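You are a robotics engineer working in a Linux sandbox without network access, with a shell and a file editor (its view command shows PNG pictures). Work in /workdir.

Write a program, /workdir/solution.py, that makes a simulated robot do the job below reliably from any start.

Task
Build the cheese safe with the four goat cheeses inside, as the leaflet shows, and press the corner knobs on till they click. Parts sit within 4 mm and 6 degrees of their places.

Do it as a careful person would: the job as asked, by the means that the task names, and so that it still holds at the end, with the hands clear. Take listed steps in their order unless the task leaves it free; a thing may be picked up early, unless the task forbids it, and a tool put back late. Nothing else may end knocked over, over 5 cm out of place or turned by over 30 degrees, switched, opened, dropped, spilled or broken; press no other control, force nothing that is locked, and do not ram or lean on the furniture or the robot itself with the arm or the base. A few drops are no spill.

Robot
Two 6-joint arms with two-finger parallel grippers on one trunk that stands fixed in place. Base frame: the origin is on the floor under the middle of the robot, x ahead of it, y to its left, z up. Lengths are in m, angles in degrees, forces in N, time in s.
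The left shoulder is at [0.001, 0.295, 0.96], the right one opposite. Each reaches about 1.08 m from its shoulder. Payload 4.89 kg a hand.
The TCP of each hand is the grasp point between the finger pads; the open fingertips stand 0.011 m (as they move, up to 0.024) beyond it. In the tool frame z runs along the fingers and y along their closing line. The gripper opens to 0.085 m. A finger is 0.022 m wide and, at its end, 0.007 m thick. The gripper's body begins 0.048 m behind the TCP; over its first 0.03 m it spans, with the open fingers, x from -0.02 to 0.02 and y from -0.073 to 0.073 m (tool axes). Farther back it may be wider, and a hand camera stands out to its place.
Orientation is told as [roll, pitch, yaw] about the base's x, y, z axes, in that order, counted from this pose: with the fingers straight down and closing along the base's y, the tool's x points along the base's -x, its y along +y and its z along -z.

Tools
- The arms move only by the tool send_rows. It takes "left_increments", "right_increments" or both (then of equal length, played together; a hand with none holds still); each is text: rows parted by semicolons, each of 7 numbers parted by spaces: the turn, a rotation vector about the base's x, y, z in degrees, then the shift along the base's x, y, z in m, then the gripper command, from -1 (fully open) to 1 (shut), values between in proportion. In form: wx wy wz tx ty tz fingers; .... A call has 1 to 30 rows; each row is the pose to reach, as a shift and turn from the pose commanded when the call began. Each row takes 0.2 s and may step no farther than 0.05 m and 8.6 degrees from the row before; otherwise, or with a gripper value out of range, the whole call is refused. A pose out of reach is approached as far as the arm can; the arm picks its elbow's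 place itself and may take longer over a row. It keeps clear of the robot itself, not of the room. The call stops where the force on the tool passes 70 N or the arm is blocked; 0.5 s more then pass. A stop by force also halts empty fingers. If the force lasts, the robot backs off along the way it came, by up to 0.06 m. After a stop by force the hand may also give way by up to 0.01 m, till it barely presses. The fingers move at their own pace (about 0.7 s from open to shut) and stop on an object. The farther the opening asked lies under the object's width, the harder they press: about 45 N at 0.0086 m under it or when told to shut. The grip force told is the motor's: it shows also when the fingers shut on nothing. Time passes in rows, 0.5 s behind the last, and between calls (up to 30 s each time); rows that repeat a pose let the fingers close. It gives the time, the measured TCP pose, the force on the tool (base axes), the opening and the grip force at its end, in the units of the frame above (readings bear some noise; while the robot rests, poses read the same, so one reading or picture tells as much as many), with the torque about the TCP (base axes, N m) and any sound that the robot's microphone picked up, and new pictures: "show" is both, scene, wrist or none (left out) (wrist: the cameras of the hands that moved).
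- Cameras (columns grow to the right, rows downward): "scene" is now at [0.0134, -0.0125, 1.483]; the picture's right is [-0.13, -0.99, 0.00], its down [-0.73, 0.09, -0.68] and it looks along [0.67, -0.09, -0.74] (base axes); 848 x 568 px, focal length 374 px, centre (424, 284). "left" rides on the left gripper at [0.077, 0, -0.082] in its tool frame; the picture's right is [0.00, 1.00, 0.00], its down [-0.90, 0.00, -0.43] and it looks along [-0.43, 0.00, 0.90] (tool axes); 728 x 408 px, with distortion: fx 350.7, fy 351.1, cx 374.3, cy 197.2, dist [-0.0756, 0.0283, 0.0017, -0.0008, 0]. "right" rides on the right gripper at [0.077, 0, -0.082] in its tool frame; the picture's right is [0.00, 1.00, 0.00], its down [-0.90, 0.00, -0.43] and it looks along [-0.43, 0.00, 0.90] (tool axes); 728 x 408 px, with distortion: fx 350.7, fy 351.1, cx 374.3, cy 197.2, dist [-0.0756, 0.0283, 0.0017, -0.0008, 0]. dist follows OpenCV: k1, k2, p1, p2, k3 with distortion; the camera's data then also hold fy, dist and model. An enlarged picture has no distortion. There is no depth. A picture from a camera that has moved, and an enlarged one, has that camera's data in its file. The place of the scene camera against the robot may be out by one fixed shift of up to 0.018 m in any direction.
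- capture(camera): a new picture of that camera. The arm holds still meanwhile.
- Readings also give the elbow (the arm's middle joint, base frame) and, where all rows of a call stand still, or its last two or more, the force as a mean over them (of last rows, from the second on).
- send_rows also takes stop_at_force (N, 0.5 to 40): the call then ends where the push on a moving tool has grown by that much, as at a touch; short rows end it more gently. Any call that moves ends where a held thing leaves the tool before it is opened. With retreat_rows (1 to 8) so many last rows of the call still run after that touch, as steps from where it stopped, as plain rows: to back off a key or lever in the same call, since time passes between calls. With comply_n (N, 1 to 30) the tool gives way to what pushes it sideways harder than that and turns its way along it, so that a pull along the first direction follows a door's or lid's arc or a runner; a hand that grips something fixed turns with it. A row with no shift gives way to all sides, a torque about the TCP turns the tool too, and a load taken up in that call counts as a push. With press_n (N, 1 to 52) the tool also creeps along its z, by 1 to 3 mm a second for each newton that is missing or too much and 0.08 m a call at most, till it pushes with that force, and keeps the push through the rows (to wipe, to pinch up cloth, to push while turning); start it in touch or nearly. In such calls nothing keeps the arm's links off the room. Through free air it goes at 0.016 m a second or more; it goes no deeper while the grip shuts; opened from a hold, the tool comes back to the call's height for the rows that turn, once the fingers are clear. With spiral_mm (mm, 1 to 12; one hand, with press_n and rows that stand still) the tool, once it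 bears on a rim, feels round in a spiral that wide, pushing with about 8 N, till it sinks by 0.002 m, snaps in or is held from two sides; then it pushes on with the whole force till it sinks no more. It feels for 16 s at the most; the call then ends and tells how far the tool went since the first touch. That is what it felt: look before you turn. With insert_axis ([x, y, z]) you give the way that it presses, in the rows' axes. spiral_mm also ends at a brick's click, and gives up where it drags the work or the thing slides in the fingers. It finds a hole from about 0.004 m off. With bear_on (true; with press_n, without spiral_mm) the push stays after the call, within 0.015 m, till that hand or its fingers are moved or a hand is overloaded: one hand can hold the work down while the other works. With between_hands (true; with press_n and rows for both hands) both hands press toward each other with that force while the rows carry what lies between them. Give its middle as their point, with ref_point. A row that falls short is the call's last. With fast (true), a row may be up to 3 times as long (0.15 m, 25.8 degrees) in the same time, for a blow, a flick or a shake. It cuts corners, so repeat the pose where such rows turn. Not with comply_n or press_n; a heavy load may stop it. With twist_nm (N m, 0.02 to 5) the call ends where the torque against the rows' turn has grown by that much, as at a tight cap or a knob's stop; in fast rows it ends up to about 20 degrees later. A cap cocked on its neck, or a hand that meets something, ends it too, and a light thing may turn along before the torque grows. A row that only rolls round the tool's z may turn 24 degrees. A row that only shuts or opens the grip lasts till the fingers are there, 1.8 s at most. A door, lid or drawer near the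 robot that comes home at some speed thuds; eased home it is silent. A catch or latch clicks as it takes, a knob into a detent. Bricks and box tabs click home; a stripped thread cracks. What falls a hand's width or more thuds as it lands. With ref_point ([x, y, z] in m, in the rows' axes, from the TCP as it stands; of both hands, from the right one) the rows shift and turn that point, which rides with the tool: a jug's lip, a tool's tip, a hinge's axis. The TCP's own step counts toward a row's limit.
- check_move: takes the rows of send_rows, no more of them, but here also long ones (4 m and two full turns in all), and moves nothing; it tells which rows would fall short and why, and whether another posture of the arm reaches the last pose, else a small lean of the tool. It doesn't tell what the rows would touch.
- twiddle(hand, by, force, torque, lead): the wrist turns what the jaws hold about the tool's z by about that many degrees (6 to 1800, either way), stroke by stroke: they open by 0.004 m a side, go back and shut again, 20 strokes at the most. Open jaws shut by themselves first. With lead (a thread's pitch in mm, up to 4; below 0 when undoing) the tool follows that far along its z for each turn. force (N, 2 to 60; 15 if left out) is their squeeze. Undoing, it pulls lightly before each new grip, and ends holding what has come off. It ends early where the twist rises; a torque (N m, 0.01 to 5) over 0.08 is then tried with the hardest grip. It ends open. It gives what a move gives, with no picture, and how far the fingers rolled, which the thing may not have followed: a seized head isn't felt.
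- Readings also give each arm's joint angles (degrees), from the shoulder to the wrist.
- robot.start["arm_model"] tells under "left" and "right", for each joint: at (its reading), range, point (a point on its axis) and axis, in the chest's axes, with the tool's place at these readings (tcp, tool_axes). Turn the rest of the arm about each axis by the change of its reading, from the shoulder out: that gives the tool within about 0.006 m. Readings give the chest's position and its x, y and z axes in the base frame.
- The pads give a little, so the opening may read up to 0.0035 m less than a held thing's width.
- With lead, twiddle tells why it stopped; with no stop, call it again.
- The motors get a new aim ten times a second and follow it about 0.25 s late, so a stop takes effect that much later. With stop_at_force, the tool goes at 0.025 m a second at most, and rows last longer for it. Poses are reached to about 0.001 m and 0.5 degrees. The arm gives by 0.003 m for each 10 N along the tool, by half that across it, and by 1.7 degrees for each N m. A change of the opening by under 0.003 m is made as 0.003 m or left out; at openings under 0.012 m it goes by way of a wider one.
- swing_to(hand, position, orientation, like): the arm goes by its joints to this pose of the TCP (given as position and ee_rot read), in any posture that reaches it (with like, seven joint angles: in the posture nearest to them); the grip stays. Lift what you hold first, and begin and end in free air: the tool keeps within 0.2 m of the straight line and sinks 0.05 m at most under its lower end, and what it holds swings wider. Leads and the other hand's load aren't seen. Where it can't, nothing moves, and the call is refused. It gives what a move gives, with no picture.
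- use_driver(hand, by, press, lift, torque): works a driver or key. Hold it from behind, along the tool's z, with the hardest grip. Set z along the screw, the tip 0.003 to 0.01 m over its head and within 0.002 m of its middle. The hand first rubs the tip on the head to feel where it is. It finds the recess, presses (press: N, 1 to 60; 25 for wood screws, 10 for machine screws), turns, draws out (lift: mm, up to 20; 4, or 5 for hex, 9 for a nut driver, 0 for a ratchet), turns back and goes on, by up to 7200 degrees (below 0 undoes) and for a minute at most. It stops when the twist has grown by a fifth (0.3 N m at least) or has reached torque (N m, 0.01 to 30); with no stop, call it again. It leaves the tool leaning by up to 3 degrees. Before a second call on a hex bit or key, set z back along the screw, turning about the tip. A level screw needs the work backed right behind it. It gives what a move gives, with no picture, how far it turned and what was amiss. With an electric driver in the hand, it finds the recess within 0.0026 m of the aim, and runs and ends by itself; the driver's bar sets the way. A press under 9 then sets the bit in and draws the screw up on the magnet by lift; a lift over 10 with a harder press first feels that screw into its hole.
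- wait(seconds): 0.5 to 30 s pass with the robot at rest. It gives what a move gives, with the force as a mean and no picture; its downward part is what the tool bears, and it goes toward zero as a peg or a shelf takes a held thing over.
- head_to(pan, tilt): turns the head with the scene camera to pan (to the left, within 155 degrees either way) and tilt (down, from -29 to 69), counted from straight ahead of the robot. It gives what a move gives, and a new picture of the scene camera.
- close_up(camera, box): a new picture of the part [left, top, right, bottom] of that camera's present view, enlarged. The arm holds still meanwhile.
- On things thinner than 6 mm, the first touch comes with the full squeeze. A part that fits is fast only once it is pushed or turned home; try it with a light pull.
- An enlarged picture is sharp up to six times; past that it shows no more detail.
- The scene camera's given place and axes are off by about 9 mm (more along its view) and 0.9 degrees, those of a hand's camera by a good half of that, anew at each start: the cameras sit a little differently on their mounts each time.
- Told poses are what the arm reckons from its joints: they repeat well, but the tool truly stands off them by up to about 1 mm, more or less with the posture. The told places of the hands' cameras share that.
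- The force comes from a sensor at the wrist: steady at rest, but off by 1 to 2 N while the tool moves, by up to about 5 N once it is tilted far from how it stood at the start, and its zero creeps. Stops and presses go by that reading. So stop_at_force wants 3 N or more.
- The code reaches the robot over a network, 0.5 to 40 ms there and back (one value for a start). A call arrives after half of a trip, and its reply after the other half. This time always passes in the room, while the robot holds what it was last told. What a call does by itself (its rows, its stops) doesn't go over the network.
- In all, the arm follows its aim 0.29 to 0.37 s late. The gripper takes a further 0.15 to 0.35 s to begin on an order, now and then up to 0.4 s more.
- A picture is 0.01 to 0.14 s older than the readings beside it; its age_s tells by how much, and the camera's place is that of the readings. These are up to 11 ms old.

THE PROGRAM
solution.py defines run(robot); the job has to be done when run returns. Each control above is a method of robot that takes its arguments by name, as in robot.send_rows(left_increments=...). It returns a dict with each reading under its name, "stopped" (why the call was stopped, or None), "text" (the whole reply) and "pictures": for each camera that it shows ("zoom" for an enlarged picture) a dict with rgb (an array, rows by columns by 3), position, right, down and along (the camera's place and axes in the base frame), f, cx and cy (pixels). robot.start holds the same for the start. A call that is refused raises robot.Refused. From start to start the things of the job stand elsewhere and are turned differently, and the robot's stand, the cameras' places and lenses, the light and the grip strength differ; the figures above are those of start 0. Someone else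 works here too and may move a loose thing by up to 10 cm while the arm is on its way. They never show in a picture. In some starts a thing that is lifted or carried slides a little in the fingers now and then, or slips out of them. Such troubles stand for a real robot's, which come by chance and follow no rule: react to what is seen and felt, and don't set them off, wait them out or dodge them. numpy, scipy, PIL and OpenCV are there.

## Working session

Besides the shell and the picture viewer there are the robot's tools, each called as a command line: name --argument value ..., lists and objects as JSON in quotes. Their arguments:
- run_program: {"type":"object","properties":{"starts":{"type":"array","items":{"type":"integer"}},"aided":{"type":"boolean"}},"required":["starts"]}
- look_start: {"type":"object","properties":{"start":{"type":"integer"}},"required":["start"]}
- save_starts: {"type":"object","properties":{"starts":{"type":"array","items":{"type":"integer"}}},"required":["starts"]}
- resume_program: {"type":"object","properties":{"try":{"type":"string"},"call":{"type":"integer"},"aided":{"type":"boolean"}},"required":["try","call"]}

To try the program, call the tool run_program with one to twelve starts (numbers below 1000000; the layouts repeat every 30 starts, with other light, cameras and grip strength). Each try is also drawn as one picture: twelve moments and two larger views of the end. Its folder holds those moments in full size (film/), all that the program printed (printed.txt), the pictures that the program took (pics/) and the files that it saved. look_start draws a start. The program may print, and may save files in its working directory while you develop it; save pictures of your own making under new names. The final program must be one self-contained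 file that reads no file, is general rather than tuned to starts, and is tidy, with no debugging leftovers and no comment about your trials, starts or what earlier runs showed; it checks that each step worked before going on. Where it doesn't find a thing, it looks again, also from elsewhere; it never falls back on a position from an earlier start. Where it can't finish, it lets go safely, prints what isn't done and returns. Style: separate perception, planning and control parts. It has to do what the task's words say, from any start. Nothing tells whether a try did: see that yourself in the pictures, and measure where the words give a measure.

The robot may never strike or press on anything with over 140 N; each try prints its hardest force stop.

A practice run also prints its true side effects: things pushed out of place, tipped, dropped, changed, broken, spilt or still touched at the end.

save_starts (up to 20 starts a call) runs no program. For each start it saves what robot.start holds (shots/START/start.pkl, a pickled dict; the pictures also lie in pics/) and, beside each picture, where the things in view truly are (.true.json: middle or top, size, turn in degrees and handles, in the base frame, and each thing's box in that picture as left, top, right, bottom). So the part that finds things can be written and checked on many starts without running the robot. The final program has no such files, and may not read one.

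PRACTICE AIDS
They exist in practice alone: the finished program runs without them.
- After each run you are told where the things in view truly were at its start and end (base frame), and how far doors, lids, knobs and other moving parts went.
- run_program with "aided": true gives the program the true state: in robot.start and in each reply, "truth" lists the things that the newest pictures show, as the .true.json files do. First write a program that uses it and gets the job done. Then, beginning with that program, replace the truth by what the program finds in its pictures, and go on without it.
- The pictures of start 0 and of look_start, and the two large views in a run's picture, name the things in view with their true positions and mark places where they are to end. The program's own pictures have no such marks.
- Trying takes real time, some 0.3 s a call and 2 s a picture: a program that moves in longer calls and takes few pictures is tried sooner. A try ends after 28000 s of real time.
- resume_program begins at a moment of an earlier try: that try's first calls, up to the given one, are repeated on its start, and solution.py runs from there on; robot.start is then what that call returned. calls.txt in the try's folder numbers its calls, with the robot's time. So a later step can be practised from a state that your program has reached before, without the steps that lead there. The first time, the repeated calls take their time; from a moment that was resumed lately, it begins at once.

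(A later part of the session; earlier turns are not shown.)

```bash
cd /workdir; cat src/00_head.py src/10_geom.py src/20_kit.py
```

```text
"""Builds the cheese safe of the leaflet with the right arm.

The program has four parts: geometry (the shapes of the kit and of the hand), perception (finding
and measuring things in pictures), planning (grasps and collision-free paths) and control (moving
the arm and carrying out the leaflet's steps). Lengths are in metres, angles in degrees, forces in
newtons; a pose is a 4 x 4 matrix in the base frame unless its name says otherwise.
"""

import functools
import itertools
from dataclasses import dataclass

import cv2
import numpy as np
from scipy import ndimage
from scipy.optimize import linear_sum_assignment
from scipy.spatial import ConvexHull
from scipy.spatial.transform import Rotation

# ======================================================================================
# Geometry
# ======================================================================================

X, Y, Z = np.eye(3)


def unit(vector):
    return vector / np.maximum(np.linalg.norm(vector, axis=-1, keepdims=True), 1e-12)


def frame(rotation, position):
    result = np.eye(4)
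    result[:3, :3] = rotation
    result[:3, 3] = position
    return result


def shift(vector):
    return frame(np.eye(3), vector)


def turn(rotation_vector):
    return frame(Rotation.from_rotvec(rotation_vector, degrees=True).as_matrix(), (0, 0, 0))


def inverse(pose):
    return frame(pose[:3, :3].T, -pose[:3, :3].T @ pose[:3, 3])


def apply(pose, points):
    return np.asarray(points) @ pose[:3, :3].T + pose[:3, 3]


def difference(start, end):
    """The turn and the shift, both about the base's axes, that lead from one pose to another."""
    rotation = Rotation.from_matrix(end[:3, :3] @ start[:3, :3].T)
    return rotation.as_rotvec(degrees=True), end[:3, 3] - start[:3, 3]


def displaced(pose, rotation_vector, vector):
    return frame(turn(rotation_vector)[:3, :3] @ pose[:3, :3], pose[:3, 3] + vector)


def yaw_of(pose):
    return np.degrees(np.arctan2(pose[1, 0], pose[0, 0]))


def levelled(pose):
    return shift(pose[:3, 3]) @ turn(yaw_of(pose) * Z)


def distance(first, second):
    return np.linalg.norm(first[:3, 3] - second[:3, 3])


def angle_between(first, second):
    return np.degrees(np.arccos(np.clip(unit(first) @ unit(second), -1, 1)))


class Solid:
    """The convex hull of some points."""

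    def __init__(self, points):
        hull = ConvexHull(points)
        self.corners = hull.points[hull.vertices]
        self.triangles = hull.points[hull.simplices]
        self.planes = np.unique(hull.equations.round(7), axis=0)
        self.centre = self.corners.mean(axis=0)
        self.radius = np.linalg.norm(self.corners - self.centre, axis=1).max()
        normals = hull.equations[:, :3]
        self.edges = np.array([
            [*hull.points[np.delete(hull.simplices[face], corner)], normals[face], normals[other]]
            for face in range(len(normals)) for corner, other in enumerate(hull.neighbors[face])
            if other > face and normals[face] @ normals[other] < 0.9999])

    def gap(self, points):
        """How far points lie outside (a lower bound; negative inside)."""
        return (points @ self.planes[:, :3].T + self.planes[:, 3]).max(axis=-1)

    def hides(self, points, eye, inset):
        """Whether the solid, shrunk by inset, stands between each point and the eye."""
        height = points @ self.planes[:, :3].T + self.planes[:, 3] + inset
        rate = (eye - points) @ self.planes[:, :3].T
        crossing = -height / np.where(np.abs(rate) < 1e-12, 1e-12, rate)
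        enter = np.where(rate < 0, crossing, 0).max(axis=1).clip(0)
        return enter < np.where(rate >= 0, crossing, 1).min(axis=1).clip(max=1)


def box(xs, ys, zs):
    return Solid(list(itertools.product(xs, ys, zs)))


def block(half_x, half_y, bottom, top):
    return box((-half_x, half_x), (-half_y, half_y), (bottom, top))


def circle(radius, height, centre=(0, 0), sides=32):
    angles = np.arange(sides) * 2 * np.pi / sides
    return np.c_[centre[0] + radius * np.cos(angles), centre[1] + radius * np.sin(angles),
                 np.full(sides, height)]


def square(half, height, centre=(0, 0)):
    return np.array([[centre[0] + a * half, centre[1] + b * half, height]
                     for a, b in ((1, 1), (-1, 1), (-1, -1), (1, -1))])


def turned_solid(*profile, sides=32):
    """A convex solid of revolution from (radius, height) pairs."""
    return Solid(np.vstack([circle(radius, height, sides=sides) for radius, height in profile]))


def peg(radius, bottom, top):
    return turned_solid((radius, bottom), (radius, top), sides=16)


class Shape:
    """A union of solids, with marks (closed lines) on faces that look up."""

    PIECE = 0.002

    def __init__(self, solids, marks=()):
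        self.solids = solids
        self.marks = marks
        self.corners = np.vstack([solid.corners for solid in solids])
        self.centre = (self.corners.min(axis=0) + self.corners.max(axis=0)) / 2
        self.radius = np.linalg.norm(self.corners - self.centre, axis=1).max()

    def gap(self, points):
        return np.min([solid.gap(points) for solid in self.solids], axis=0)

    def moved(self, pose):
        return Shape([Solid(apply(pose, solid.corners)) for solid in self.solids],
                     [apply(pose, mark) for mark in self.marks])

    def __add__(self, other):
        return Shape([*self.solids, *other.solids], [*self.marks, *other.marks])

    def skin(self):
        """Points all over the surface, corners first; the larger a solid, the wider apart."""
        points = []
        for solid in self.solids:
            pitch = np.clip(solid.radius / 3, 0.006, 0.014)
            shares = np.linspace(0, 1, int(4 * solid.radius / pitch) + 2)
            weights = np.array([[a, b, 1 - a - b] for a in shares for b in shares if a + b < 1.0001])
            cloud = np.vstack([solid.corners, (weights @ solid.triangles).reshape(-1, 3)])
            first = np.unique(np.round(cloud / pitch), axis=0, return_index=True)[1]
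            points.append(cloud[np.union1d(first, np.arange(len(solid.corners)))])
        return np.vstack(points)

    def _cut(self, edges):
        pieces = []
        for start, end, first, second in edges:
            count = int(np.ceil(np.linalg.norm(end - start) / self.PIECE))
            knots = np.linspace(start, end, count + 1)
            pieces += [[a, b, first, second] for a, b in zip(knots, knots[1:])]
        return np.array(pieces).reshape(-1, 4, 3)

    def pieces(self):
        """Short pieces of the union's edges and marks: two ends and two face normals each."""
        pieces = self._cut(np.vstack([solid.edges for solid in self.solids]))
        middle, first, second = pieces[:, :2].mean(axis=1), pieces[:, 2], pieces[:, 3]
        beside = [self.gap(middle + 1e-4 * unit(way)) < 0
                  for way in (first - 0.5 * second, second - 0.5 * first, first + second)]
        real = (beside[0] == beside[1]) & ~beside[2]
        lines = [[a, b, Z, Z] for mark in self.marks for a, b in zip(mark, np.roll(mark, 1, axis=0))]
        return np.vstack([pieces[real], self._cut(lines)])

    def sharp(self):
        cosine = np.einsum("ij,ij->i", self.pieces[:, 2], self.pieces[:, 3])
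        return (cosine < 0.8) | (cosine > 0.99999)

    def outline(self, eye):
        """The ends of the pieces that show as lines from the eye, given in the shape's frame."""
        facing = np.einsum("ij,ikj->ik", eye - self.pieces[:, 0], self.pieces[:, 2:]) > 0
        shown = (facing[:, 0] != facing[:, 1]) | (facing[:, 0] & self.sharp)
        return self.pieces[shown, 0], self.pieces[shown, 1]

    def hides(self, points, eye, inset):
        hidden = np.zeros(len(points), bool)
        sight = unit(points - eye)
        for solid in self.solids:
            toward = solid.centre - eye
            near = (toward @ toward - (sight @ toward) ** 2 < (solid.radius - inset) ** 2) & ~hidden
            if near.any():
                hidden[near] = solid.hides(points[near], eye, inset)
        return hidden


@dataclass(frozen=True)
class Hold:
    """How the fingers take a part. Heights count from the part's underside."""

    height: float   # middle of the stretch that the pads close on
    depth: float    # how far the fingertips reach past that
    lowest: float   # no fingertip goes lower
    width: float    # the part's width between the pads
    opening: float  # the opening to come and go with
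    step: float     # degrees between the directions in which the fingers may close
    leans: tuple    # how far the fingers may lean about that line, toward the camera's side and from it
    squeezes: tuple = (0.0,)  # the openings to ask for, in turn, until the grip is firm enough


@dataclass(frozen=True, eq=False)
class Kind:
    """A sort of part. Its frame lies in the middle of its underside, with z up."""

    name: str
    shape: Shape         # as the cameras see it
    body: Shape          # a simpler form, to keep clear of
    contrasts: tuple     # (upright solid, height, tone): how a section stands out from around it
    symmetry: float      # it is the same after this turn; 0 if it is round
    slots: tuple = ()    # its places in the safe, in the floor's frame
    hold: Hold = None
    lookalike: float = 0  # it looks much the same after this turn
    echoes: tuple = ()   # and after these shifts
    stand: Shape = None  # what props it up on the board
    travel: float = 0    # the way from where it can first touch the safe to its place
    force: float = 4     # the push with which it is put in
    press: float = 18    # the push that takes it home where it sticks
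    aside: float = 0     # how far off its place it is held for the camera to see past it

    @property
    def half_width(self):
        return np.abs(self.body.corners[:, :2]).max()

    @property
    def height(self):
        return self.body.corners[:, 2].max()


LIGHTER, BROWNER = (0.12, 0, 0), (-0.3, 0.25, -0.25)
YELLOWER, GREYER = (0, 0.1, 0), (0, -0.1, 0)
GREENER, REDDER = (0, 0, 0.15), (0, 0, -0.5)

CORNERS = ((-1, -1), (1, -1), (1, 1), (-1, 1))
POST_PITCH = 0.075
FLOOR_TOP, SLATE_TOP, RACK_TOP, WALL_TOP, ROOF_TOP, PIN_TOP = 0.03, 0.0305, 0.0415, 0.147, 0.157, 0.168


def on_each_side(offset):
    """A place at the front of the safe, and the same at its right, back and left."""
    return tuple(turn(angle * Z) @ shift(offset) for angle in (0, 90, 180, 270))


def in_each_corner(pitch, height):
    return tuple(shift((a * pitch, b * pitch, height)) for a, b in CORNERS)


def describe_floor():
    plate, slate = block(0.095, 0.095, 0, FLOOR_TOP), block(0.063, 0.063, FLOOR_TOP, SLATE_TOP)
    holes = [square(0.0061, FLOOR_TOP, (a * POST_PITCH, b * POST_PITCH)) for a, b in CORNERS]
    return Kind("floor", Shape([plate], [square(0.063, SLATE_TOP), *holes]), Shape([plate]),
                ((plate, FLOOR_TOP, YELLOWER), (slate, SLATE_TOP, GREYER)), symmetry=90)


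def describe_rack():
    slats = [box((-0.062, 0.062), (y - 0.0055, y + 0.0055), (0.007, 0.011))
             for y in np.linspace(-0.0565, 0.0565, 8)]
    handle = [turned_solid((0.006, 0.011), (0.006, 0.05)),
              turned_solid((0.006, 0.05), (0.008, 0.057), (0.008, 0.0666), (0.004, 0.069))]
    grate = block(0.062, 0.062, 0, 0.011)
    return Kind("rack", Shape(slats + handle), Shape([grate, peg(0.008, 0.011, 0.069)]),
                ((grate, 0.011, YELLOWER),), symmetry=180, lookalike=90, slots=(shift(SLATE_TOP * Z),),
                echoes=(0.016 * Y, -0.016 * Y),
                hold=Hold(0.062, 0.012, 0.02, 0.016, 0.04, 15, (-30, 30)))


def describe_cheese():
    wheel = turned_solid((0.0232, 0), (0.025, 0.005), (0.025, 0.017), (0.0235, 0.0213), (0.0231, 0.0218),
                         (0.0225, 0.022))
    return Kind("cheese", Shape([wheel]), Shape([peg(0.025, 0, 0.022)]), ((wheel, 0.018, LIGHTER),),
                symmetry=0, slots=in_each_corner(0.033, RACK_TOP), force=3,
                hold=Hold(0.012, 0.008, 0.004, 0.0496, 0.062, 15, (-45, 45), (0.048, 0.0474, 0.0468)))


def describe_post():
    """The grooves face +x and +y."""
    span = (0.019, 0.136)
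    column = [box((-0.01, 0.005), (-0.01, 0.005), span), box((0.005, 0.01), (-0.01, -0.004), span),
              box((-0.01, -0.004), (0.005, 0.01), span), box((0.004, 0.01), (0.004, 0.01), span)]
    tenon = Solid(np.vstack([square(0.0045, 0), square(0.006, 0.003), square(0.006, 0.019)]))
    pin = turned_solid((0.004, 0.136), (0.004, 0.154), (0.00225, 0.157))
    shaft, socket = block(0.01, 0.01, *span), block(0.015, 0.015, 0, 0.016)
    return Kind("post", Shape([*column, tenon, pin]), Shape([shaft, tenon, peg(0.004, 0.136, 0.157)]),
                ((socket, 0.012, BROWNER), *((shaft, height, YELLOWER) for height in (0.04, 0.085, 0.13))),
                symmetry=360, lookalike=90, slots=on_each_side((-POST_PITCH, -POST_PITCH, 0.011)),
                hold=Hold(0.122, 0.013, 0.03, 0.02, 0.036, 90, (-30, 30)),
                stand=Shape([socket]), travel=0.019, force=8)


def describe_panel(name, tone, slots, symmetry, trim=()):
    """The panel runs along x, and -y is its outer side."""
    rails = [block(0.056, 0.0035, 0, 0.012), block(0.056, 0.0035, 0.105, 0.117)]
    stiles = [Solid([[side * x, face * (0.0035 - bevel), z] for face in (-1, 1)
                     for z, bevel in ((0, 0.0015), (0.003, 0), (0.114, 0), (0.117, 0.0015))
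                     for x in (0.056, 0.0693 - bevel)]) for side in (-1, 1)]
    clips = [box((x - 0.01, x + 0.01), (-0.01, 0.01), (0, 0.013)) for x in (-0.05, 0.05)]
    joints = [np.array([(x, -0.003, 0.117), (x, 0.003, 0.117)]) for x in (-0.056, 0.056)]
    sheet = block(0.0693, 0.0035, 0, 0.117)
    return Kind(name, Shape([*rails, *stiles, *trim], joints), Shape([sheet, *trim]),
                ((sheet, 0.007, tone), (sheet, 0.112, tone), *((stile, 0.06, tone) for stile in stiles)),
                symmetry, slots, lookalike=180, 
                echoes=tuple(step * 0.0045 * X for step in (-3, -2, -1, 1, 2, 3)),
                hold=Hold(0.111, 0.012, 0.03, 0.007, 0.026, 180, (-25, 25)), stand=Shape(clips),
                travel=WALL_TOP - FLOOR_TOP, force=8)


def describe_roof():
    plate = block(0.095, 0.095, 0, 0.01)
    handle = [turned_solid((0.009, 0.01), (0.009, 0.02)),
              turned_solid((0.009, 0.02), (0.014, 0.024), (0.014, 0.036), (0.009, 0.04))]
    holes = [circle(0.0046, 0.01, (a * POST_PITCH, b * POST_PITCH), 16) for a, b in CORNERS]
    return Kind("roof", Shape([plate, *handle], [circle(0.015, 0.01), *holes]),
                Shape([plate, peg(0.014, 0.01, 0.04)]),
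                ((plate, 0.01, YELLOWER), (handle[1], 0.032, BROWNER)), symmetry=90,
                slots=(shift(WALL_TOP * Z),), hold=Hold(0.03, 0.01, 0.014, 0.028, 0.05, 5, (-60, -30)),
                travel=PIN_TOP - WALL_TOP, force=12, aside=0.1)


def describe_knob():
    dome = [(0.00985 * np.cos(angle), 0.012 + 0.011 * np.sin(angle))
            for angle in np.radians((0, 18, 36, 54, 72, 85))]
    cap = turned_solid((0.00985, 0), *dome)
    return Kind("knob", Shape([cap]), Shape([peg(0.01, 0, 0.023)]), ((cap, 0.011, BROWNER),),
                symmetry=0, slots=in_each_corner(POST_PITCH, ROOF_TOP),
                hold=Hold(0.008, 0.005, 0.003, 0.0197, 0.038, 15, (-25, 25)), travel=PIN_TOP - ROOF_TOP, force=12, press=36)


LABEL = box((-0.031, 0.031), (-0.0038, -0.003), (0.106, 0.116))
CATCH = box((-0.004, 0.004), (-0.0135, -0.003), (0.002, 0.01))
WALLS = on_each_side((0, -POST_PITCH, FLOOR_TOP))

FLOOR = describe_floor()
RACK = describe_rack()
CHEESE = describe_cheese()
POST = describe_post()
PANEL = describe_panel("gauze panel", GREENER, WALLS[1:], 180)
FRONT = describe_panel("front panel", REDDER, WALLS[:1], 360, (LABEL, CATCH))
ROOF = describe_roof()
KNOB = describe_knob()
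LEAFLET_STEPS = (RACK, CHEESE, POST, PANEL, FRONT, ROOF, KNOB)

DOWN = turn(180 * Y)
CAMERA_PLACE = np.array([0.077, 0, -0.082])
FULL_OPENING = 0.085
FINGER_HALF_WIDTH = 0.011


def fingertip(opening):
    """How far the fingertips stand beyond the tool's centre; they move on an arc."""
    return np.sqrt(0.0575 ** 2 - (opening / 2 - 0.0055) ** 2) - 0.033


@functools.lru_cache(maxsize=None)
def fingers(opening):
    """The two fingers in the tool's frame: pad, finger and links of each."""
    tip, inner = fingertip(opening), opening / 2
    pad = [(FINGER_HALF_WIDTH, inner + y, tip + z) for y in (0, 0.007) for z in (0, -0.0375)]
    finger = [(x, inner + y, tip + z) for x, y, z in (
        (0.008, 0.007, -0.008), (0.008, 0.013, -0.016), (0.0135, 0.001, -0.039), (0.0135, 0.013, -0.039),
        (0.0135, 0.031, -0.047), (0.0135, 0.031, -0.058), (0.0135, 0.001, -0.058))]
    links = [(0.02, y, z) for y, z in ((inner + 0.003, tip - 0.04), (inner + 0.013, tip - 0.042),
                                       (inner + 0.013, tip - 0.05), (0.021, -0.08), (0.006, -0.08),
                                       (0.006, -0.072))]
    return Shape([Solid([(a * x, side * y, z) for a in (-1, 1) for x, y, z in piece])
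                  for side in (-1, 1) for piece in (pad, finger, links)])


@functools.lru_cache(maxsize=None)
def hand(opening):
    """The whole hand in the tool's frame: fingers, palm, body and camera."""
    camera = apply(shift(CAMERA_PLACE) @ turn(-25.4 * Y), block(0.022, 0.026, -0.032, 0.004).corners)
    return fingers(opening) + Shape([block(0.02, 0.04, -0.08, -0.048), peg(0.04, -0.15, -0.075), Solid(camera)])
```

```bash
cd /workdir; cat src/30_view.py
```

```text
# ======================================================================================
# Perception
# ======================================================================================

class View:
    """A picture, its camera, and the hand that stood in front of the camera."""

    DIRECTIONS = 8

    def __init__(self, picture, mount=np.eye(4), hand=()):
        self.rgb = np.asarray(picture["rgb"], np.float32)
        axes = np.column_stack([picture["right"], picture["down"], picture["along"]])
        self.told = frame(Rotation.from_matrix(axes).as_matrix(), picture["position"])
        self.mount = mount
        self.hand = list(hand)
        self.focal = np.array([picture["f"], picture.get("fy", picture["f"])])
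        self.middle = np.array([picture["cx"], picture["cy"]]) - 0.5
        self.distortion = picture.get("dist")
        self.size = np.array(self.rgb.shape[1::-1])

    @property
    def pose(self):
        return self.told @ self.mount

    def pixels(self, local):
        """Pixels of points in the camera's frame; far outside the picture where it can't see them."""
        depth = np.maximum(local[..., 2], 1e-3)
        x, y = (local[..., 0] / depth).clip(-2, 2), (local[..., 1] / depth).clip(-2, 2)
        if self.distortion is not None:
            k1, k2, p1, p2, k3 = self.distortion
            r2 = x * x + y * y
            scale = 1 + r2 * (k1 + r2 * (k2 + r2 * k3))
            x, y = (x * scale + 2 * p1 * x * y + p2 * (r2 + 2 * x * x),
                    y * scale + p1 * (r2 + 2 * y * y) + 2 * p2 * x * y)
        pixels = np.stack([x, y], axis=-1) * self.focal + self.middle
        return np.where(local[..., 2:] > 0.01, pixels, -1e4)

    def project(self, points):
        return self.pixels(apply(inverse(self.pose), points))

    def contains(self, pixels, border=3):
        return ((pixels >= border) & (pixels <= self.size - 1 - border)).all(axis=-1)

    def hidden(self, points, bodies):
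        """Whether the hand or one of the bodies, (shape, pose) pairs, hides each point."""
        hidden = np.zeros(len(points), bool)
        eye = self.pose[:3, 3]
        sights = unit(points - eye)
        for shape, pose in [*self.hand, *bodies]:
            toward = apply(pose, shape.centre) - eye
            if (toward @ toward - (sights @ toward) ** 2).min(initial=1) < (shape.radius + 0.001) ** 2:
                back = inverse(pose)
                hidden |= shape.hides(apply(back, points), apply(back, eye), -0.001)
        return hidden

    def channels(self):
        """Brightness and two colour differences, each scaled so that its grain has a slope of about 1."""
        red, green, blue = np.moveaxis(self.rgb, -1, 0)
        channels = np.dstack([(red + green + blue) / 3, red - green, green - blue])
        slopes = np.gradient(cv2.GaussianBlur(channels, (0, 0), 0.5, sigmaY=1.2), axis=1)[::3, ::3]
        grain = np.percentile(np.abs(slopes), 35, axis=(0, 1)) / 0.454
        return channels / np.maximum(grain, 0.3).astype(np.float32)

    def edge_maps(self):
        """For each direction, how clearly an edge that faces this way passes near each pixel."""
        down, across = np.gradient(cv2.GaussianBlur(self.channels, (0, 0), 0.8), axis=(0, 1))
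        slopes = ((across + 1j * down) ** 2).sum(axis=2)
        doubled = np.exp(-2j * np.pi * np.arange(self.DIRECTIONS) / self.DIRECTIONS).astype(np.complex64)
        clear = clarity(np.sqrt(np.abs(slopes)))
        return np.array([cv2.blur(clear * (unit_slopes.real.clip(0) ** 2), (3, 3))
                         for unit_slopes in doubled[:, None, None] * (slopes / (np.abs(slopes) + 1e-6))])

    def uncovered(self):
        """1 where the picture shows the room, 0 where it shows the hand."""
        mask = np.ones(self.rgb.shape[:2], np.float32)
        for shape, pose in self.hand:
            for solid in shape.solids:
                pixels = self.project(apply(pose, solid.corners)).round().astype(np.int32)
                cv2.fillConvexPoly(mask, cv2.convexHull(pixels), 0)
        return cv2.erode(mask, np.ones((7, 7)))

    def tones(self):
        """Lightness, yellowness and greenness. Their differences don't depend on exposure or colour cast."""
        red, green, blue = np.moveaxis(np.log(cv2.GaussianBlur(self.rgb, (0, 0), 0.8) + 12), -1, 0)
        return np.dstack([(red + green + blue) / 3, (red + green) / 2 - blue, green - red])

    def sample(self, image, points):
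        return cv2.remap(image, self.project(points).astype(np.float32), None, cv2.INTER_LINEAR)

    def tones_at(self, points, bodies):
        """The tones of those points that the picture shows."""
        shown = self.contains(self.project(points)) & ~self.hidden(points, bodies)
        return self.sample(self.tones, points[None])[0, shown]


def clarity(slope):
    """From 0 for a slope that may be grain to 1 for a sharp edge."""
    return (slope > 5) * slope / (slope + 12)


class EdgeSamples:
    """Points on a shape's visible outline, and the picture's edges on a line across each."""

    STEP = 0.5

    def __init__(self, view, shape, pose, others, reach=None, count=400):
        self.view, self.pose = view, pose
        eye = apply(inverse(pose), view.pose[:3, 3])
        starts, ends = shape.outline(eye)
        from_px, to_px = view.project(apply(pose, starts)), view.project(apply(pose, ends))
        lengths = np.linalg.norm(to_px - from_px, axis=1) * view.contains(from_px) * view.contains(to_px)
        totals = np.cumsum(lengths)
        self.spacing = max(3.0, totals[-1] / count)
        marks = np.arange(1.0, totals[-1], self.spacing)
        index = np.searchsorted(totals, marks)
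        share = ((totals[index] - marks) / lengths[index])[:, None]
        self.points = ends[index] + share * (starts[index] - ends[index])
        if not len(marks):
            return
        shown = ~shape.hides(self.points, eye, 1e-4) & ~view.hidden(apply(pose, self.points), others)
        self.points = self.points[shown]
        along = unit(to_px - from_px)[index[shown]]
        self.normals = along[:, ::-1] * (1, -1)
        self.origins = view.project(apply(pose, self.points))
        if reach and shown.any():
            self.pixel = np.linalg.norm(self.points - eye, axis=1).mean() / view.focal[0]
            self._scan(along, min(60.0, reach / self.pixel + 2.0))

    def support(self, shifts):
        """How much of the outline lies near edges of the picture after each of these shifts."""
        pixels = self.view.project(apply(self.pose, self.points + shifts[:, None])).round().astype(int)
        columns, rows = np.moveaxis(pixels.clip(0, self.view.size - 1), -1, 0)
        angles = np.arctan2(self.normals[:, 1], self.normals[:, 0])
        directions = np.round(angles / np.pi * View.DIRECTIONS).astype(int) % View.DIRECTIONS
        return self.spacing * self.view.edge_maps[directions, rows, columns].sum(axis=1)

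    def _scan(self, along, span):
        """Finds the colour steps on each line: their offsets in pixels and their strengths."""
        steps = np.arange(-int(span / self.STEP) - 6, int(span / self.STEP) + 7) * self.STEP
        lines = self.origins[:, None] + steps[:, None] * self.normals[:, None]
        profile = np.mean([
            cv2.remap(self.view.channels, (lines + side * along[:, None]).astype(np.float32), None,
                      cv2.INTER_CUBIC, borderMode=cv2.BORDER_REPLICATE)
            for side in (-1.5, 0.0, 1.5)], axis=0)
        slope = ndimage.gaussian_filter1d(profile, 1.5, axis=1, order=1) / self.STEP
        slope = np.linalg.norm(slope, axis=2)[:, 5:-5]
        before, here, after = slope[:, :-2], slope[:, 1:-1], slope[:, 2:]
        peak = (here > before) & (here >= after)
        bend = np.minimum(before - 2 * here + after, -1e-6)
        self.offsets = steps[6:-6] + self.STEP * (0.5 * (before - after) / bend).clip(-1, 1)
        self.strengths = peak * clarity(here)

    def predicted(self, pose, camera=None):
        """Where the points fall on their lines for another pose of the shape or the camera."""
        camera = self.view.pose if camera is None else camera
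        pixels = self.view.pixels(apply(inverse(camera) @ pose, self.points))
        return np.einsum("ij,ij->i", pixels - self.origins, self.normals)

    def match(self, predicted, width):
        """The miss to the likeliest edge of each point, and how far that edge is trusted."""
        misses = self.offsets - predicted[:, None]
        likely = self.strengths * np.exp(-0.5 * (misses / width) ** 2)
        best = np.arange(len(misses)), likely.argmax(axis=1)
        return misses[best], likely[best]


def adjust(sample, place, spread, reaches):
    """Finds the parameters that bring outlines onto the pictures' edges.

    sample(parameters, reach) gives EdgeSamples, place(parameters, samples) their predicted offsets,
    and spread is each parameter's standard deviation about zero. Returns the parameters, the share
    of the outline that lies on an edge, and the outline's length in pixels.
    """
    spread = np.asarray(spread, float)
    free = np.flatnonzero(spread)
    values = np.zeros(len(spread))
    for reach in reaches:
        groups = [group for group in sample(values, reach) if len(group.points) > 4]
        if not groups:
            return values, 0.0, 0.0
        slopes = []
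        for group in groups:
            base = place(values, group)
            slopes.append(np.column_stack([
                (place(values + 0.01 * spread * np.eye(len(spread))[k], group) - base) / 0.01
                for k in free]))
        for narrowing in (0.6, 0.6, 0.45, 0.45, 0.3, 0.3, 0.2, 0.2):
            normal, pull = np.eye(len(free)), -values[free] / spread[free]
            for group, slope in zip(groups, slopes):
                width = max(1.0, narrowing * reach / group.pixel)
                misses, trust = group.match(place(values, group), width)
                weights = trust / (4 * width ** 2)
                normal += slope.T @ (slope * weights[:, None])
                pull += slope.T @ (misses * weights)
            values[free] += np.linalg.solve(normal, pull) * spread[free]
    matched = length = 0.0
    for group in groups:
        width = max(1.0, 0.0004 / group.pixel)
        misses, trust = group.match(place(values, group), width)
        matched += group.spacing * np.sum((np.abs(misses) < width) & (trust > 0.12))
        length += group.spacing * len(misses)
    return values, matched / length, length


@dataclass
class Fit:
    pose: np.ndarray
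    quality: float  # the share of the outline that lies on edges of the pictures
    length: float   # the outline's visible length in pixels

    @property
    def convincing(self):
        return self.quality > 0.6 and self.length > 40

    @property
    def evidence(self):
        return self.length * (self.quality - 0.55)


def snap(shape, guesses, views, others, span=0.016, pitch=0.002):
    """The level shift of one of the guessed poses that puts most of the outline near edges."""
    offsets = np.arange(-span, span + pitch / 2, pitch)
    shifts = np.array(list(itertools.product(offsets, offsets, (0.0,))))
    scores = np.zeros((len(guesses), len(shifts)))
    for guess, score in zip(guesses, scores):
        groups = [EdgeSamples(view, shape, guess, others, count=120) for view in views]
        groups = [group for group in groups if len(group.points)]
        score += sum(group.support(shifts) for group in groups)
        score /= 20 + sum(group.spacing * len(group.points) for group in groups)
    guess, index = np.unravel_index(scores.argmax(), scores.shape)
    return guesses[guess] @ shift(shifts[index])


def fit_shape(shape, guess, views, spread, others=(), axes=None, reaches=(0.005, 0.002, 0.001)):
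    """Refines a pose. spread holds its three shifts and three turns about axes (or its own)."""
    axes = guess if axes is None else axes
    relative = inverse(axes) @ guess

    def posed(values):
        return axes @ shift(values[:3]) @ turn(values[3:]) @ relative

    values, quality, length = adjust(
        lambda values, reach: [EdgeSamples(view, shape, posed(values), others, reach) for view in views],
        lambda values, group: group.predicted(posed(values)), spread, reaches)
    return Fit(posed(values), quality, length)


def align(view, sights):
    """Takes out a view's own small turn, by known things: (shape, pose, the bodies around it)."""
    values = adjust(
        lambda values, reach: [EdgeSamples(view, *sight, reach, count=100) for sight in sights],
        lambda values, group: group.predicted(group.pose, view.pose @ turn(values)), (0.25, 0.25, 0.25),
        (0.002,))[0]
    view.mount = view.mount @ turn(values)


def fit_mount(shape, guess, views):
    """The camera's true place against its told one, from views of one shape that stands still."""

    def posed(values):
        return guess @ shift(values[:3]) @ turn(values[3:6])

    def mounted(values):
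        return shift(values[6:9]) @ turn(values[9:])

    def sample(values, reach):
        for view in views:
            view.mount = mounted(values)
        return [EdgeSamples(view, shape, posed(values), (), reach) for view in views]

    values, quality, length = adjust(
        sample, lambda values, group: group.predicted(posed(values), group.view.told @ mounted(values)),
        (0.01, 0.01, 0.01, 0.2, 0.2, 2.0, 0.006, 0.006, 0.006, 0.7, 0.7, 0.7),
        (0.02, 0.012, 0.005, 0.002, 0.001))
    for view in views:
        view.mount = mounted(values)
    return mounted(values), Fit(posed(values), quality, length)
```

```bash
cd /workdir; cat src/35_find.py src/38_world.py
```

```text
@dataclass
class Area:
    """A level rectangle to search in: its frame, its ranges along that frame's x and y, and a grid."""

    pose: np.ndarray
    xs: tuple
    ys: tuple
    pitch: float = 0.003

    def grid(self, height=0.0, rim=0):
        """The grid's points in the base frame, with rim more of them on each side."""
        xs, ys = (low + self.pitch * np.arange(-rim, round((high - low) / self.pitch) + 1 + rim)
                  for low, high in (self.xs, self.ys))
        x, y = np.meshgrid(xs, ys)
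        return apply(self.pose, np.dstack([x, y, np.full_like(x, height)]))


def rim_points(solid, count=20):
    """Points round the solid as seen from above, and the outward direction at each."""
    flat = np.unique(solid.corners[:, :2].round(6), axis=0)
    ring = flat[ConvexHull(flat).vertices]
    sides = np.roll(ring, -1, axis=0) - ring
    ends = np.cumsum(np.linalg.norm(sides, axis=1))
    marks = (np.arange(count) + 0.5) * ends[-1] / count
    index = np.searchsorted(ends, marks)
    along = unit(sides[index])
    return ring[index] + sides[index] - (ends[index] - marks)[:, None] * along, along[:, ::-1] * (1, -1)


def contrasts(kind, views, area, yaws):
    """For each turn and each place of the area's grid, how far it stands out the way this kind of part does."""
    rim = int((1.5 * kind.half_width + 0.03) / area.pitch)
    rows, columns = area.grid().shape[:2]
    scores = np.zeros((len(yaws), rows, columns), np.float32)
    for solid, height, tone in kind.contrasts:
        points, outward = rim_points(solid)
        pairs = np.stack([points - 0.8 * area.pitch * outward, points + 2 * area.pitch * outward], axis=1)
        total, weight = np.zeros_like(scores), np.full_like(scores, 0.25 * len(points))
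        grid = area.grid(height, rim)
        for view in views:
            seen = view.sample(view.uncovered, grid)
            layer = view.sample(view.tones, grid) @ np.float32(np.divide(tone, np.dot(tone, tone)))
            for index, yaw in enumerate(yaws):
                for pair in np.round(pairs @ turn(yaw * Z)[:2, :2].T / area.pitch).astype(int) + rim:
                    inside, outside = (np.s_[y:y + rows, x:x + columns] for x, y in pair)
                    valid = seen[inside] * seen[outside]
                    total[index] += valid * np.clip(layer[inside] - layer[outside], -0.5, 1)
                    weight[index] += valid
        scores += total / weight / len(kind.contrasts)
    return scores


def spot(kind, views, area, count):
    """The places in the area that look most like this kind of part, as (contrast, rough pose)."""
    period = min(kind.lookalike or kind.symmetry, 180)
    yaws = np.arange(0, period, 6 if kind.half_width > 0.03 else 30) if period else (0,)
    scores, cells = contrasts(kind, views, area, yaws), area.grid()
    best, best_yaw = scores.max(axis=0), np.take(yaws, scores.argmax(axis=0))
    peaks = np.argwhere((best == ndimage.maximum_filter(best, 7)) & (best > 0.2))
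    return [(best[peak], frame(area.pose[:3, :3], cells[peak]) @ turn(best_yaw[peak] * Z))
            for peak in sorted(map(tuple, peaks), key=lambda peak: -best[peak])[:count]]


def measure(kind, guess, views, others, doubt):
    """The fit of a part that stands level, about that far from the guess."""
    swing = min(8, np.degrees(doubt / kind.half_width)) if kind.symmetry else 0
    reaches = [reach for reach in (0.012, 0.006, 0.003, 0.0015, 0.001) if reach <= 2 * doubt]
    return fit_shape(kind.shape, guess, views, (doubt, doubt, 0.0005, 0, 0, swing), others, reaches=reaches)


def best_of(fits):
    return max(fits, key=lambda fit: fit.evidence)


def label_evidence(pose, views, others):
    """Above 0 if the views show the front panel's label where this pose has it, below 0 if they show none."""
    label, rail = (apply(pose, [(side * x, -0.004, z) for side in (-1, 1) for x in xs for z in (0.1095, 0.1125)])
                   for xs in (np.linspace(0.002, 0.028, 7), np.linspace(0.037, 0.053, 5)))
    total = 0.0
    for view in views:
        frontal = unit(label.mean(axis=0) - view.pose[:3, 3]) @ pose[:3, 1]
        tones = [view.tones_at(points, others) for points in (label, rail)]
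        if frontal > 0.25 and min(map(len, tones)) > 6:
            paler = np.median(tones[0][:, 2]) - np.median(tones[1][:, 2])
            total += frontal * (np.clip(paler / -REDDER[2], 0, 1) - 0.5)
    return total


def measure_surely(kind, guess, views, others):
    """Measures a part, and tries the shifts and turns after which it looks much the same."""
    fit = measure(kind, guess, views, others, 0.002)
    fit = best_of([fit, *(measure(kind, fit.pose @ shift(echo), views, others, 0.002) for echo in kind.echoes)])
    turns = np.arange(kind.lookalike, kind.symmetry, kind.lookalike) if kind.lookalike else ()
    fits = [fit, *(measure(kind, fit.pose @ turn(angle * Z), views, others, 0.001) for angle in turns)]
    note("facings", kind.name, [round(fit.evidence) for fit in fits], kind is FRONT and [round(label_evidence(fit.pose, views, others), 2) for fit in fits])
    return max(fits, key=lambda fit: label_evidence(fit.pose, views, others)) if kind is FRONT else best_of(fits)


def taken(point, bodies):
    return any(shape.gap(apply(inverse(pose), point)) < 0.009 for shape, pose in bodies)


def overlaps(kind, pose, bodies):
    points = apply(pose, kind.body.skin)
    return any(shape.gap(apply(inverse(other), points)).min() < -0.0025 for shape, other in bodies
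               if distance(pose @ shift(kind.body.centre), other @ shift(shape.centre)) < kind.body.radius + shape.radius)


def find(kind, count, views, area, others):
    """The fits of up to count parts of a kind in the area, where the other bodies stand already."""
    others, found = list(others), []
    turns = np.arange(-2, 3) * (3 if kind.half_width > 0.03 else 15) if kind.symmetry else (0,)
    guesses = (guess for _, guess in spot(kind, views, area, 300) if not taken(apply(guess, kind.body.centre), others))
    guesses, tried = itertools.islice(guesses, 8 + 4 * count), []

    def likely(fit):
        return (fit.length > 3000 * kind.shape.radius and fit.quality > 0.4 and not overlaps(kind, fit.pose, others)
                and contrasts(kind, views, Area(fit.pose, (0, 0), (0, 0)), (0,)).item() > 0.1)

    while len(found) < count:
        tried = [measure(kind, fit.pose, views, others, 0.002) for fit in tried if likely(fit)]
        for guess in guesses:
            snapped = snap(kind.shape, [guess @ turn(angle * Z) for angle in turns], views, others)
            tried.append(measure(kind, snapped, views, others, 0.002))
            if tried[-1].quality > 0.7 and likely(tried[-1]):
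                break
        best = max(filter(likely, tried), key=lambda fit: fit.quality, default=None)
        best = best and measure_surely(kind, best.pose, views, others)
        if best is None or not best.convincing:
            break
        note("found", kind.name, len(tried), best.quality, best.length)
        found.append(best)
        others.append((kind.body, best.pose))
    return found


def find_floor(view):
    """The pose of the safe's floor in a picture of the whole table, or None."""
    fits = []
    for height in np.arange(0.55, 0.96, 0.05):
        area = Area(shift(height * Z), (0.3, 1.2), (-0.8, 0.8), 0.007)
        for contrast, guess in spot(FLOOR, [view], area, 2):
            fit = fit_shape(FLOOR.shape, guess, [view], (0.03, 0.03, 0.03, 0, 0, 5), reaches=(0.012, 0.006, 0.003))
            if contrast > 0.45 and fit.quality > 0.7:
                fits.append((contrast + fit.quality, fit.pose))
    return max(fits, key=lambda pair: pair[0])[1] if fits else None


def find_board(views, middle):
    """The grey board, whose edges run along the axes of a pose on it.

    Its x runs along its length, and its front, at -y, is the long side toward the robot.
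    """
    boards = []
    for angle in (0, 90, 180, 270):
        pose = middle @ turn(angle * Z)
        if pose[:2, 1] @ pose[:2, 3] < 0:
            continue
        grid = Area(pose, (-0.3, 0.3), (-0.32, 0.32), 0.004).grid()
        seen = [view.sample(view.uncovered, grid) for view in views]
        steps = [(layer[4:] - layer[:-4]) * mask[4:] * mask[:-4]
                 for layer, mask in zip((view.sample(view.tones[..., 1], grid) for view in views), seen)]
        rise = np.median(sum(steps) / (sum(mask[4:] * mask[:-4] for mask in seen) + 0.01), axis=1)
        across = apply(inverse(pose), grid[2:-2, 0])[:, 1]
        rise = ndimage.uniform_filter1d(rise, 3)
        front, back = np.argmax(-rise * (across < -0.06)), np.argmax(rise * (across > 0.06))
        boards.append((min(-rise[front], rise[back]), Area(pose, (-0.55, 0.55), (across[front], across[back]))))
    note("board", [round(float(b[0]), 2) for b in boards])
    return max(boards, key=lambda pair: pair[0])[1]


@dataclass(eq=False)
class Part:
    kind: Kind
    pose: np.ndarray


@functools.lru_cache(maxsize=None)
def skeleton(posts, roofed):
    """The floor with the posts in the given slots, and perhaps the roof: what the safe is measured by."""
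    pieces = [POST.shape.moved(POST.slots[slot]) for slot in posts]
    return sum(pieces + [ROOF.shape.moved(ROOF.slots[0])] * roofed, FLOOR.shape)


class World:
    """What is known of the table: the board, the safe so far, and the parts that are still loose."""

    BOARD_THICKNESS = 0.004
    STRAY = 0.12  # how far around its last place a thing is looked for

    def __init__(self, board):
        self.set_board(board)
        self.built = []   # (kind, slot) of each part in the safe
        self.loose = []
        self.stands = []  # a Part for each stand, of the kind that it is for

    def set_board(self, board):
        """Takes the table as flat at the board's height, and all behind the board as the leaflet's."""
        back = board.ys[1]
        table = block(1.5, 1.5, -0.1, 0)
        leaflet = Solid([(x, back + y, z) for x in (-0.6, 0.6)
                         for y, z in ((0, 0), (0.05, 0.28), (0.3, 0.28), (0.3, 0))])
        self.board, self.floor = board, board.pose.copy()
        self.surroundings = (Shape([table, leaflet]), board.pose)

    def free_slots(self, kind):
        return [slot for slot in range(len(kind.slots)) if (kind, slot) not in self.built]

    def loose_parts(self, kind):
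        return [part for part in self.loose if part.kind is kind]

    def missing(self, kind):
        return len(self.free_slots(kind)) - len(self.loose_parts(kind))

    def lose(self, part):
        self.loose = [other for other in self.loose if other is not part]

    def unknown(self):
        """The room over the board in which a missing part may stand, as a list of bodies."""
        heights = [kind.height for kind in LEAFLET_STEPS if self.missing(kind)]
        return [(Shape([box(self.board.xs, self.board.ys, (0, max(heights)))]), self.board.pose)] if heights else []

    def levels(self, kind):
        """The heights over the board of the tops that a stray part may stand on."""
        tops = (FLOOR_TOP, RACK_TOP, ROOF_TOP - WALL_TOP) if self.free_slots(ROOF) else (ROOF_TOP,)
        return (0.0, -self.BOARD_THICKNESS, *(() if kind.stand else tops))

    def skeleton(self):
        return skeleton(tuple(sorted(slot for kind, slot in self.built if kind is POST)), (ROOF, 0) in self.built)

    def contents(self):
        """The bodies in the safe that don't belong to its skeleton."""
        return [(kind.body, self.floor @ kind.slots[slot]) for kind, slot in self.built
                if kind not in (POST, ROOF)]

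    def around(self, without=None):
        """The bodies around the safe, save for one part and the stand that it is in."""
        stands = [stand for stand in self.stands if without is None or distance(stand.pose, without.pose) > 0.02]
        return ([(part.kind.body, part.pose) for part in self.loose if part is not without]
                + [(stand.kind.stand, stand.pose) for stand in stands])

    def bodies(self, without=None):
        """All bodies on the board, save for a loose part or a (kind, slot) in the safe."""
        built = [(kind.body, self.floor @ kind.slots[slot]) for kind, slot in self.built if (kind, slot) != without]
        return [(FLOOR.body, self.floor), *built, *self.around(without if isinstance(without, Part) else None)]

    def align(self, views):
        sights = [(self.skeleton(), self.floor, [*self.contents(), *self.around()]),
                  *((part.kind.shape, part.pose, self.bodies(part)) for part in self.loose)]
        for view in views:
            align(view, sights)

    def find(self, kind, count, views, area, without=None):
        own = [stand.pose for stand in self.stands if stand.kind is kind]
        others = [body for body in self.bodies(without) if not any(body[1] is pose for pose in own)]
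        return find(kind, count, views, area, others)

    def search(self, kind, views, levels=(0.0,)):
        """Adds the loose parts of a kind that are still missing, standing at one of these heights."""
        front, back = self.board.ys
        for level in levels:
            area = Area(self.board.pose @ shift(level * Z), self.board.xs, (front - 0.04, back + 0.06))
            for fit in self.find(kind, self.missing(kind), views, area) if self.missing(kind) else ():
                self.loose.append(Part(kind, fit.pose))
                if kind.stand and all(distance(fit.pose, stand.pose) > 0.02 for stand in self.stands):
                    self.stands.append(Part(kind, fit.pose))

    def measure_loose(self, part, views):
        """Fits a loose part anew, also round about in case it was moved. If it is gone, it counts as missing."""
        fit = measure_surely(part.kind, part.pose, views, self.bodies(part))
        if fit.quality < 0.8:
            area = Area(part.pose, (-self.STRAY, self.STRAY), (-self.STRAY, self.STRAY))
            found = self.find(part.kind, 1, views, area, part)
            fit = max([fit, *found], key=lambda fit: fit.quality)
        if fit.convincing and (part.kind is not FRONT or abs(yaw_of(inverse(part.pose) @ fit.pose)) < 60):
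            part.pose = fit.pose
        else:
            self.lose(part)
        return fit

    def read_label(self, views):
        """Turns the loose front panel the way that its label shows; tells whether the views show that."""
        for part in self.loose_parts(FRONT):
            poses = part.pose, part.pose @ turn(180 * Z)
            evidence = [label_evidence(pose, views, self.bodies(part)) for pose in poses]
            note("label", evidence)
            part.pose = poses[np.argmax(evidence)]
            return max(evidence) > 0.05
        return False

    def take_stock(self, kind, floor, views):
        """Checks the slots of a kind against the views. A part that is off its place counts as loose."""
        spread = (0.003, 0.003, 0.0015, 0.5, 0.5, 2 * bool(kind.symmetry))
        for slot, seat in enumerate(kind.slots):
            filled = (kind, slot) in self.built
            if not filled and not self.missing(kind):
                continue
            fit = fit_shape(kind.shape, floor @ seat, views, spread, self.bodies((kind, slot)),
                            reaches=(0.006, 0.003, 0.0015, 0.001))
            note("placed", kind.name, fit, floor @ seat, slot)
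            if fit.length < 3000 * kind.shape.radius or 0.4 < fit.quality < 0.7:
                continue
            rotation, vector = difference(floor @ seat, fit.pose)
            sits = fit.convincing and np.linalg.norm(vector) < 0.003 and np.linalg.norm(rotation) < 4
            self.built = [entry for entry in self.built if entry != (kind, slot)]
            if sits and (filled or kind is not KNOB):
                self.built.append((kind, slot))
            elif fit.convincing:
                self.loose.append(Part(kind, levelled(fit.pose)))

    def measure_safe(self, views, taken_up=None, held=()):
        """Fits the safe, also round about in case it was moved.

        The pose's slight tilt is the wrist's, and holds for these views alone.
        """

        def fitted(guess, doubt, reaches):
            moved = guess @ inverse(self.floor)
            others = [*((shape, moved @ pose) for shape, pose in self.contents()),
                      *self.around(taken_up), *held]
            return fit_shape(self.skeleton(), guess, views, (doubt, doubt, 0.0007, 0.25, 0.25, 250 * doubt), others,
                             reaches=reaches)

        fit = fitted(self.floor, 0.002, (0.004, 0.002, 0.001))
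        if fit.quality < 0.7:
            kind, level = (FLOOR, 0) if self.free_slots(ROOF) else (ROOF, WALL_TOP)
            area = Area(self.floor @ shift(level * Z), (-self.STRAY, self.STRAY), (-self.STRAY, self.STRAY))
            for _, pose in spot(kind, views, area, 5):
                quarter = 90 * (yaw_of(inverse(self.floor) @ pose) > 45)
                found = fitted(pose @ shift(-level * Z) @ turn(-quarter * Z), 0.006, (0.012, 0.006, 0.003, 0.001))
                if found.length > 300 and found.quality > max(fit.quality + 0.1, 0.7):
                    fit = found
        if fit.convincing:
            self.floor = levelled(fit.pose)
            self.floor[2, 3] = self.board.pose[2, 3]
        return fit


def measure_held(kind, grip, tool, views, others):
    """Fits the part in the hand, which may have slid along the pads or turned between them."""
    guess = tool @ inverse(grip)
    upward = guess[:3, 2]
    closing = unit(np.cross(upward, np.cross(tool[:3, 1], upward)))
    pads = frame(np.column_stack([np.cross(closing, upward), closing, upward]), apply(guess, kind.hold.height * Z))
    twist = 0.5 if kind.symmetry else 0

    def fitted(along, down, swing):
        slid = pads @ shift((along, 0, -down)) @ turn(swing * Y) @ inverse(pads)
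        return fit_shape(kind.shape, slid @ guess, views, (0.0012, 0.0005, 0.0008, 0.25, 0.6, twist), others,
                         axes=slid @ pads, reaches=(0.003, 0.0015, 0.001, 0.0006))

    firm = fitted(0, 0, 0)
    if firm.quality > 0.87:
        return firm
    starts = [*itertools.product((0,), (0, 0.004, 0.008, 0.012), (-6, -3, 0, 3, 6)),
              *itertools.product((-0.013, -0.008, -0.004, 0.004, 0.008, 0.013), (0, 0.005), (0,))]
    slipped = max((fitted(*start) for start in starts), key=lambda fit: fit.quality)
    return slipped if slipped.quality > firm.quality + 0.06 else firm
```

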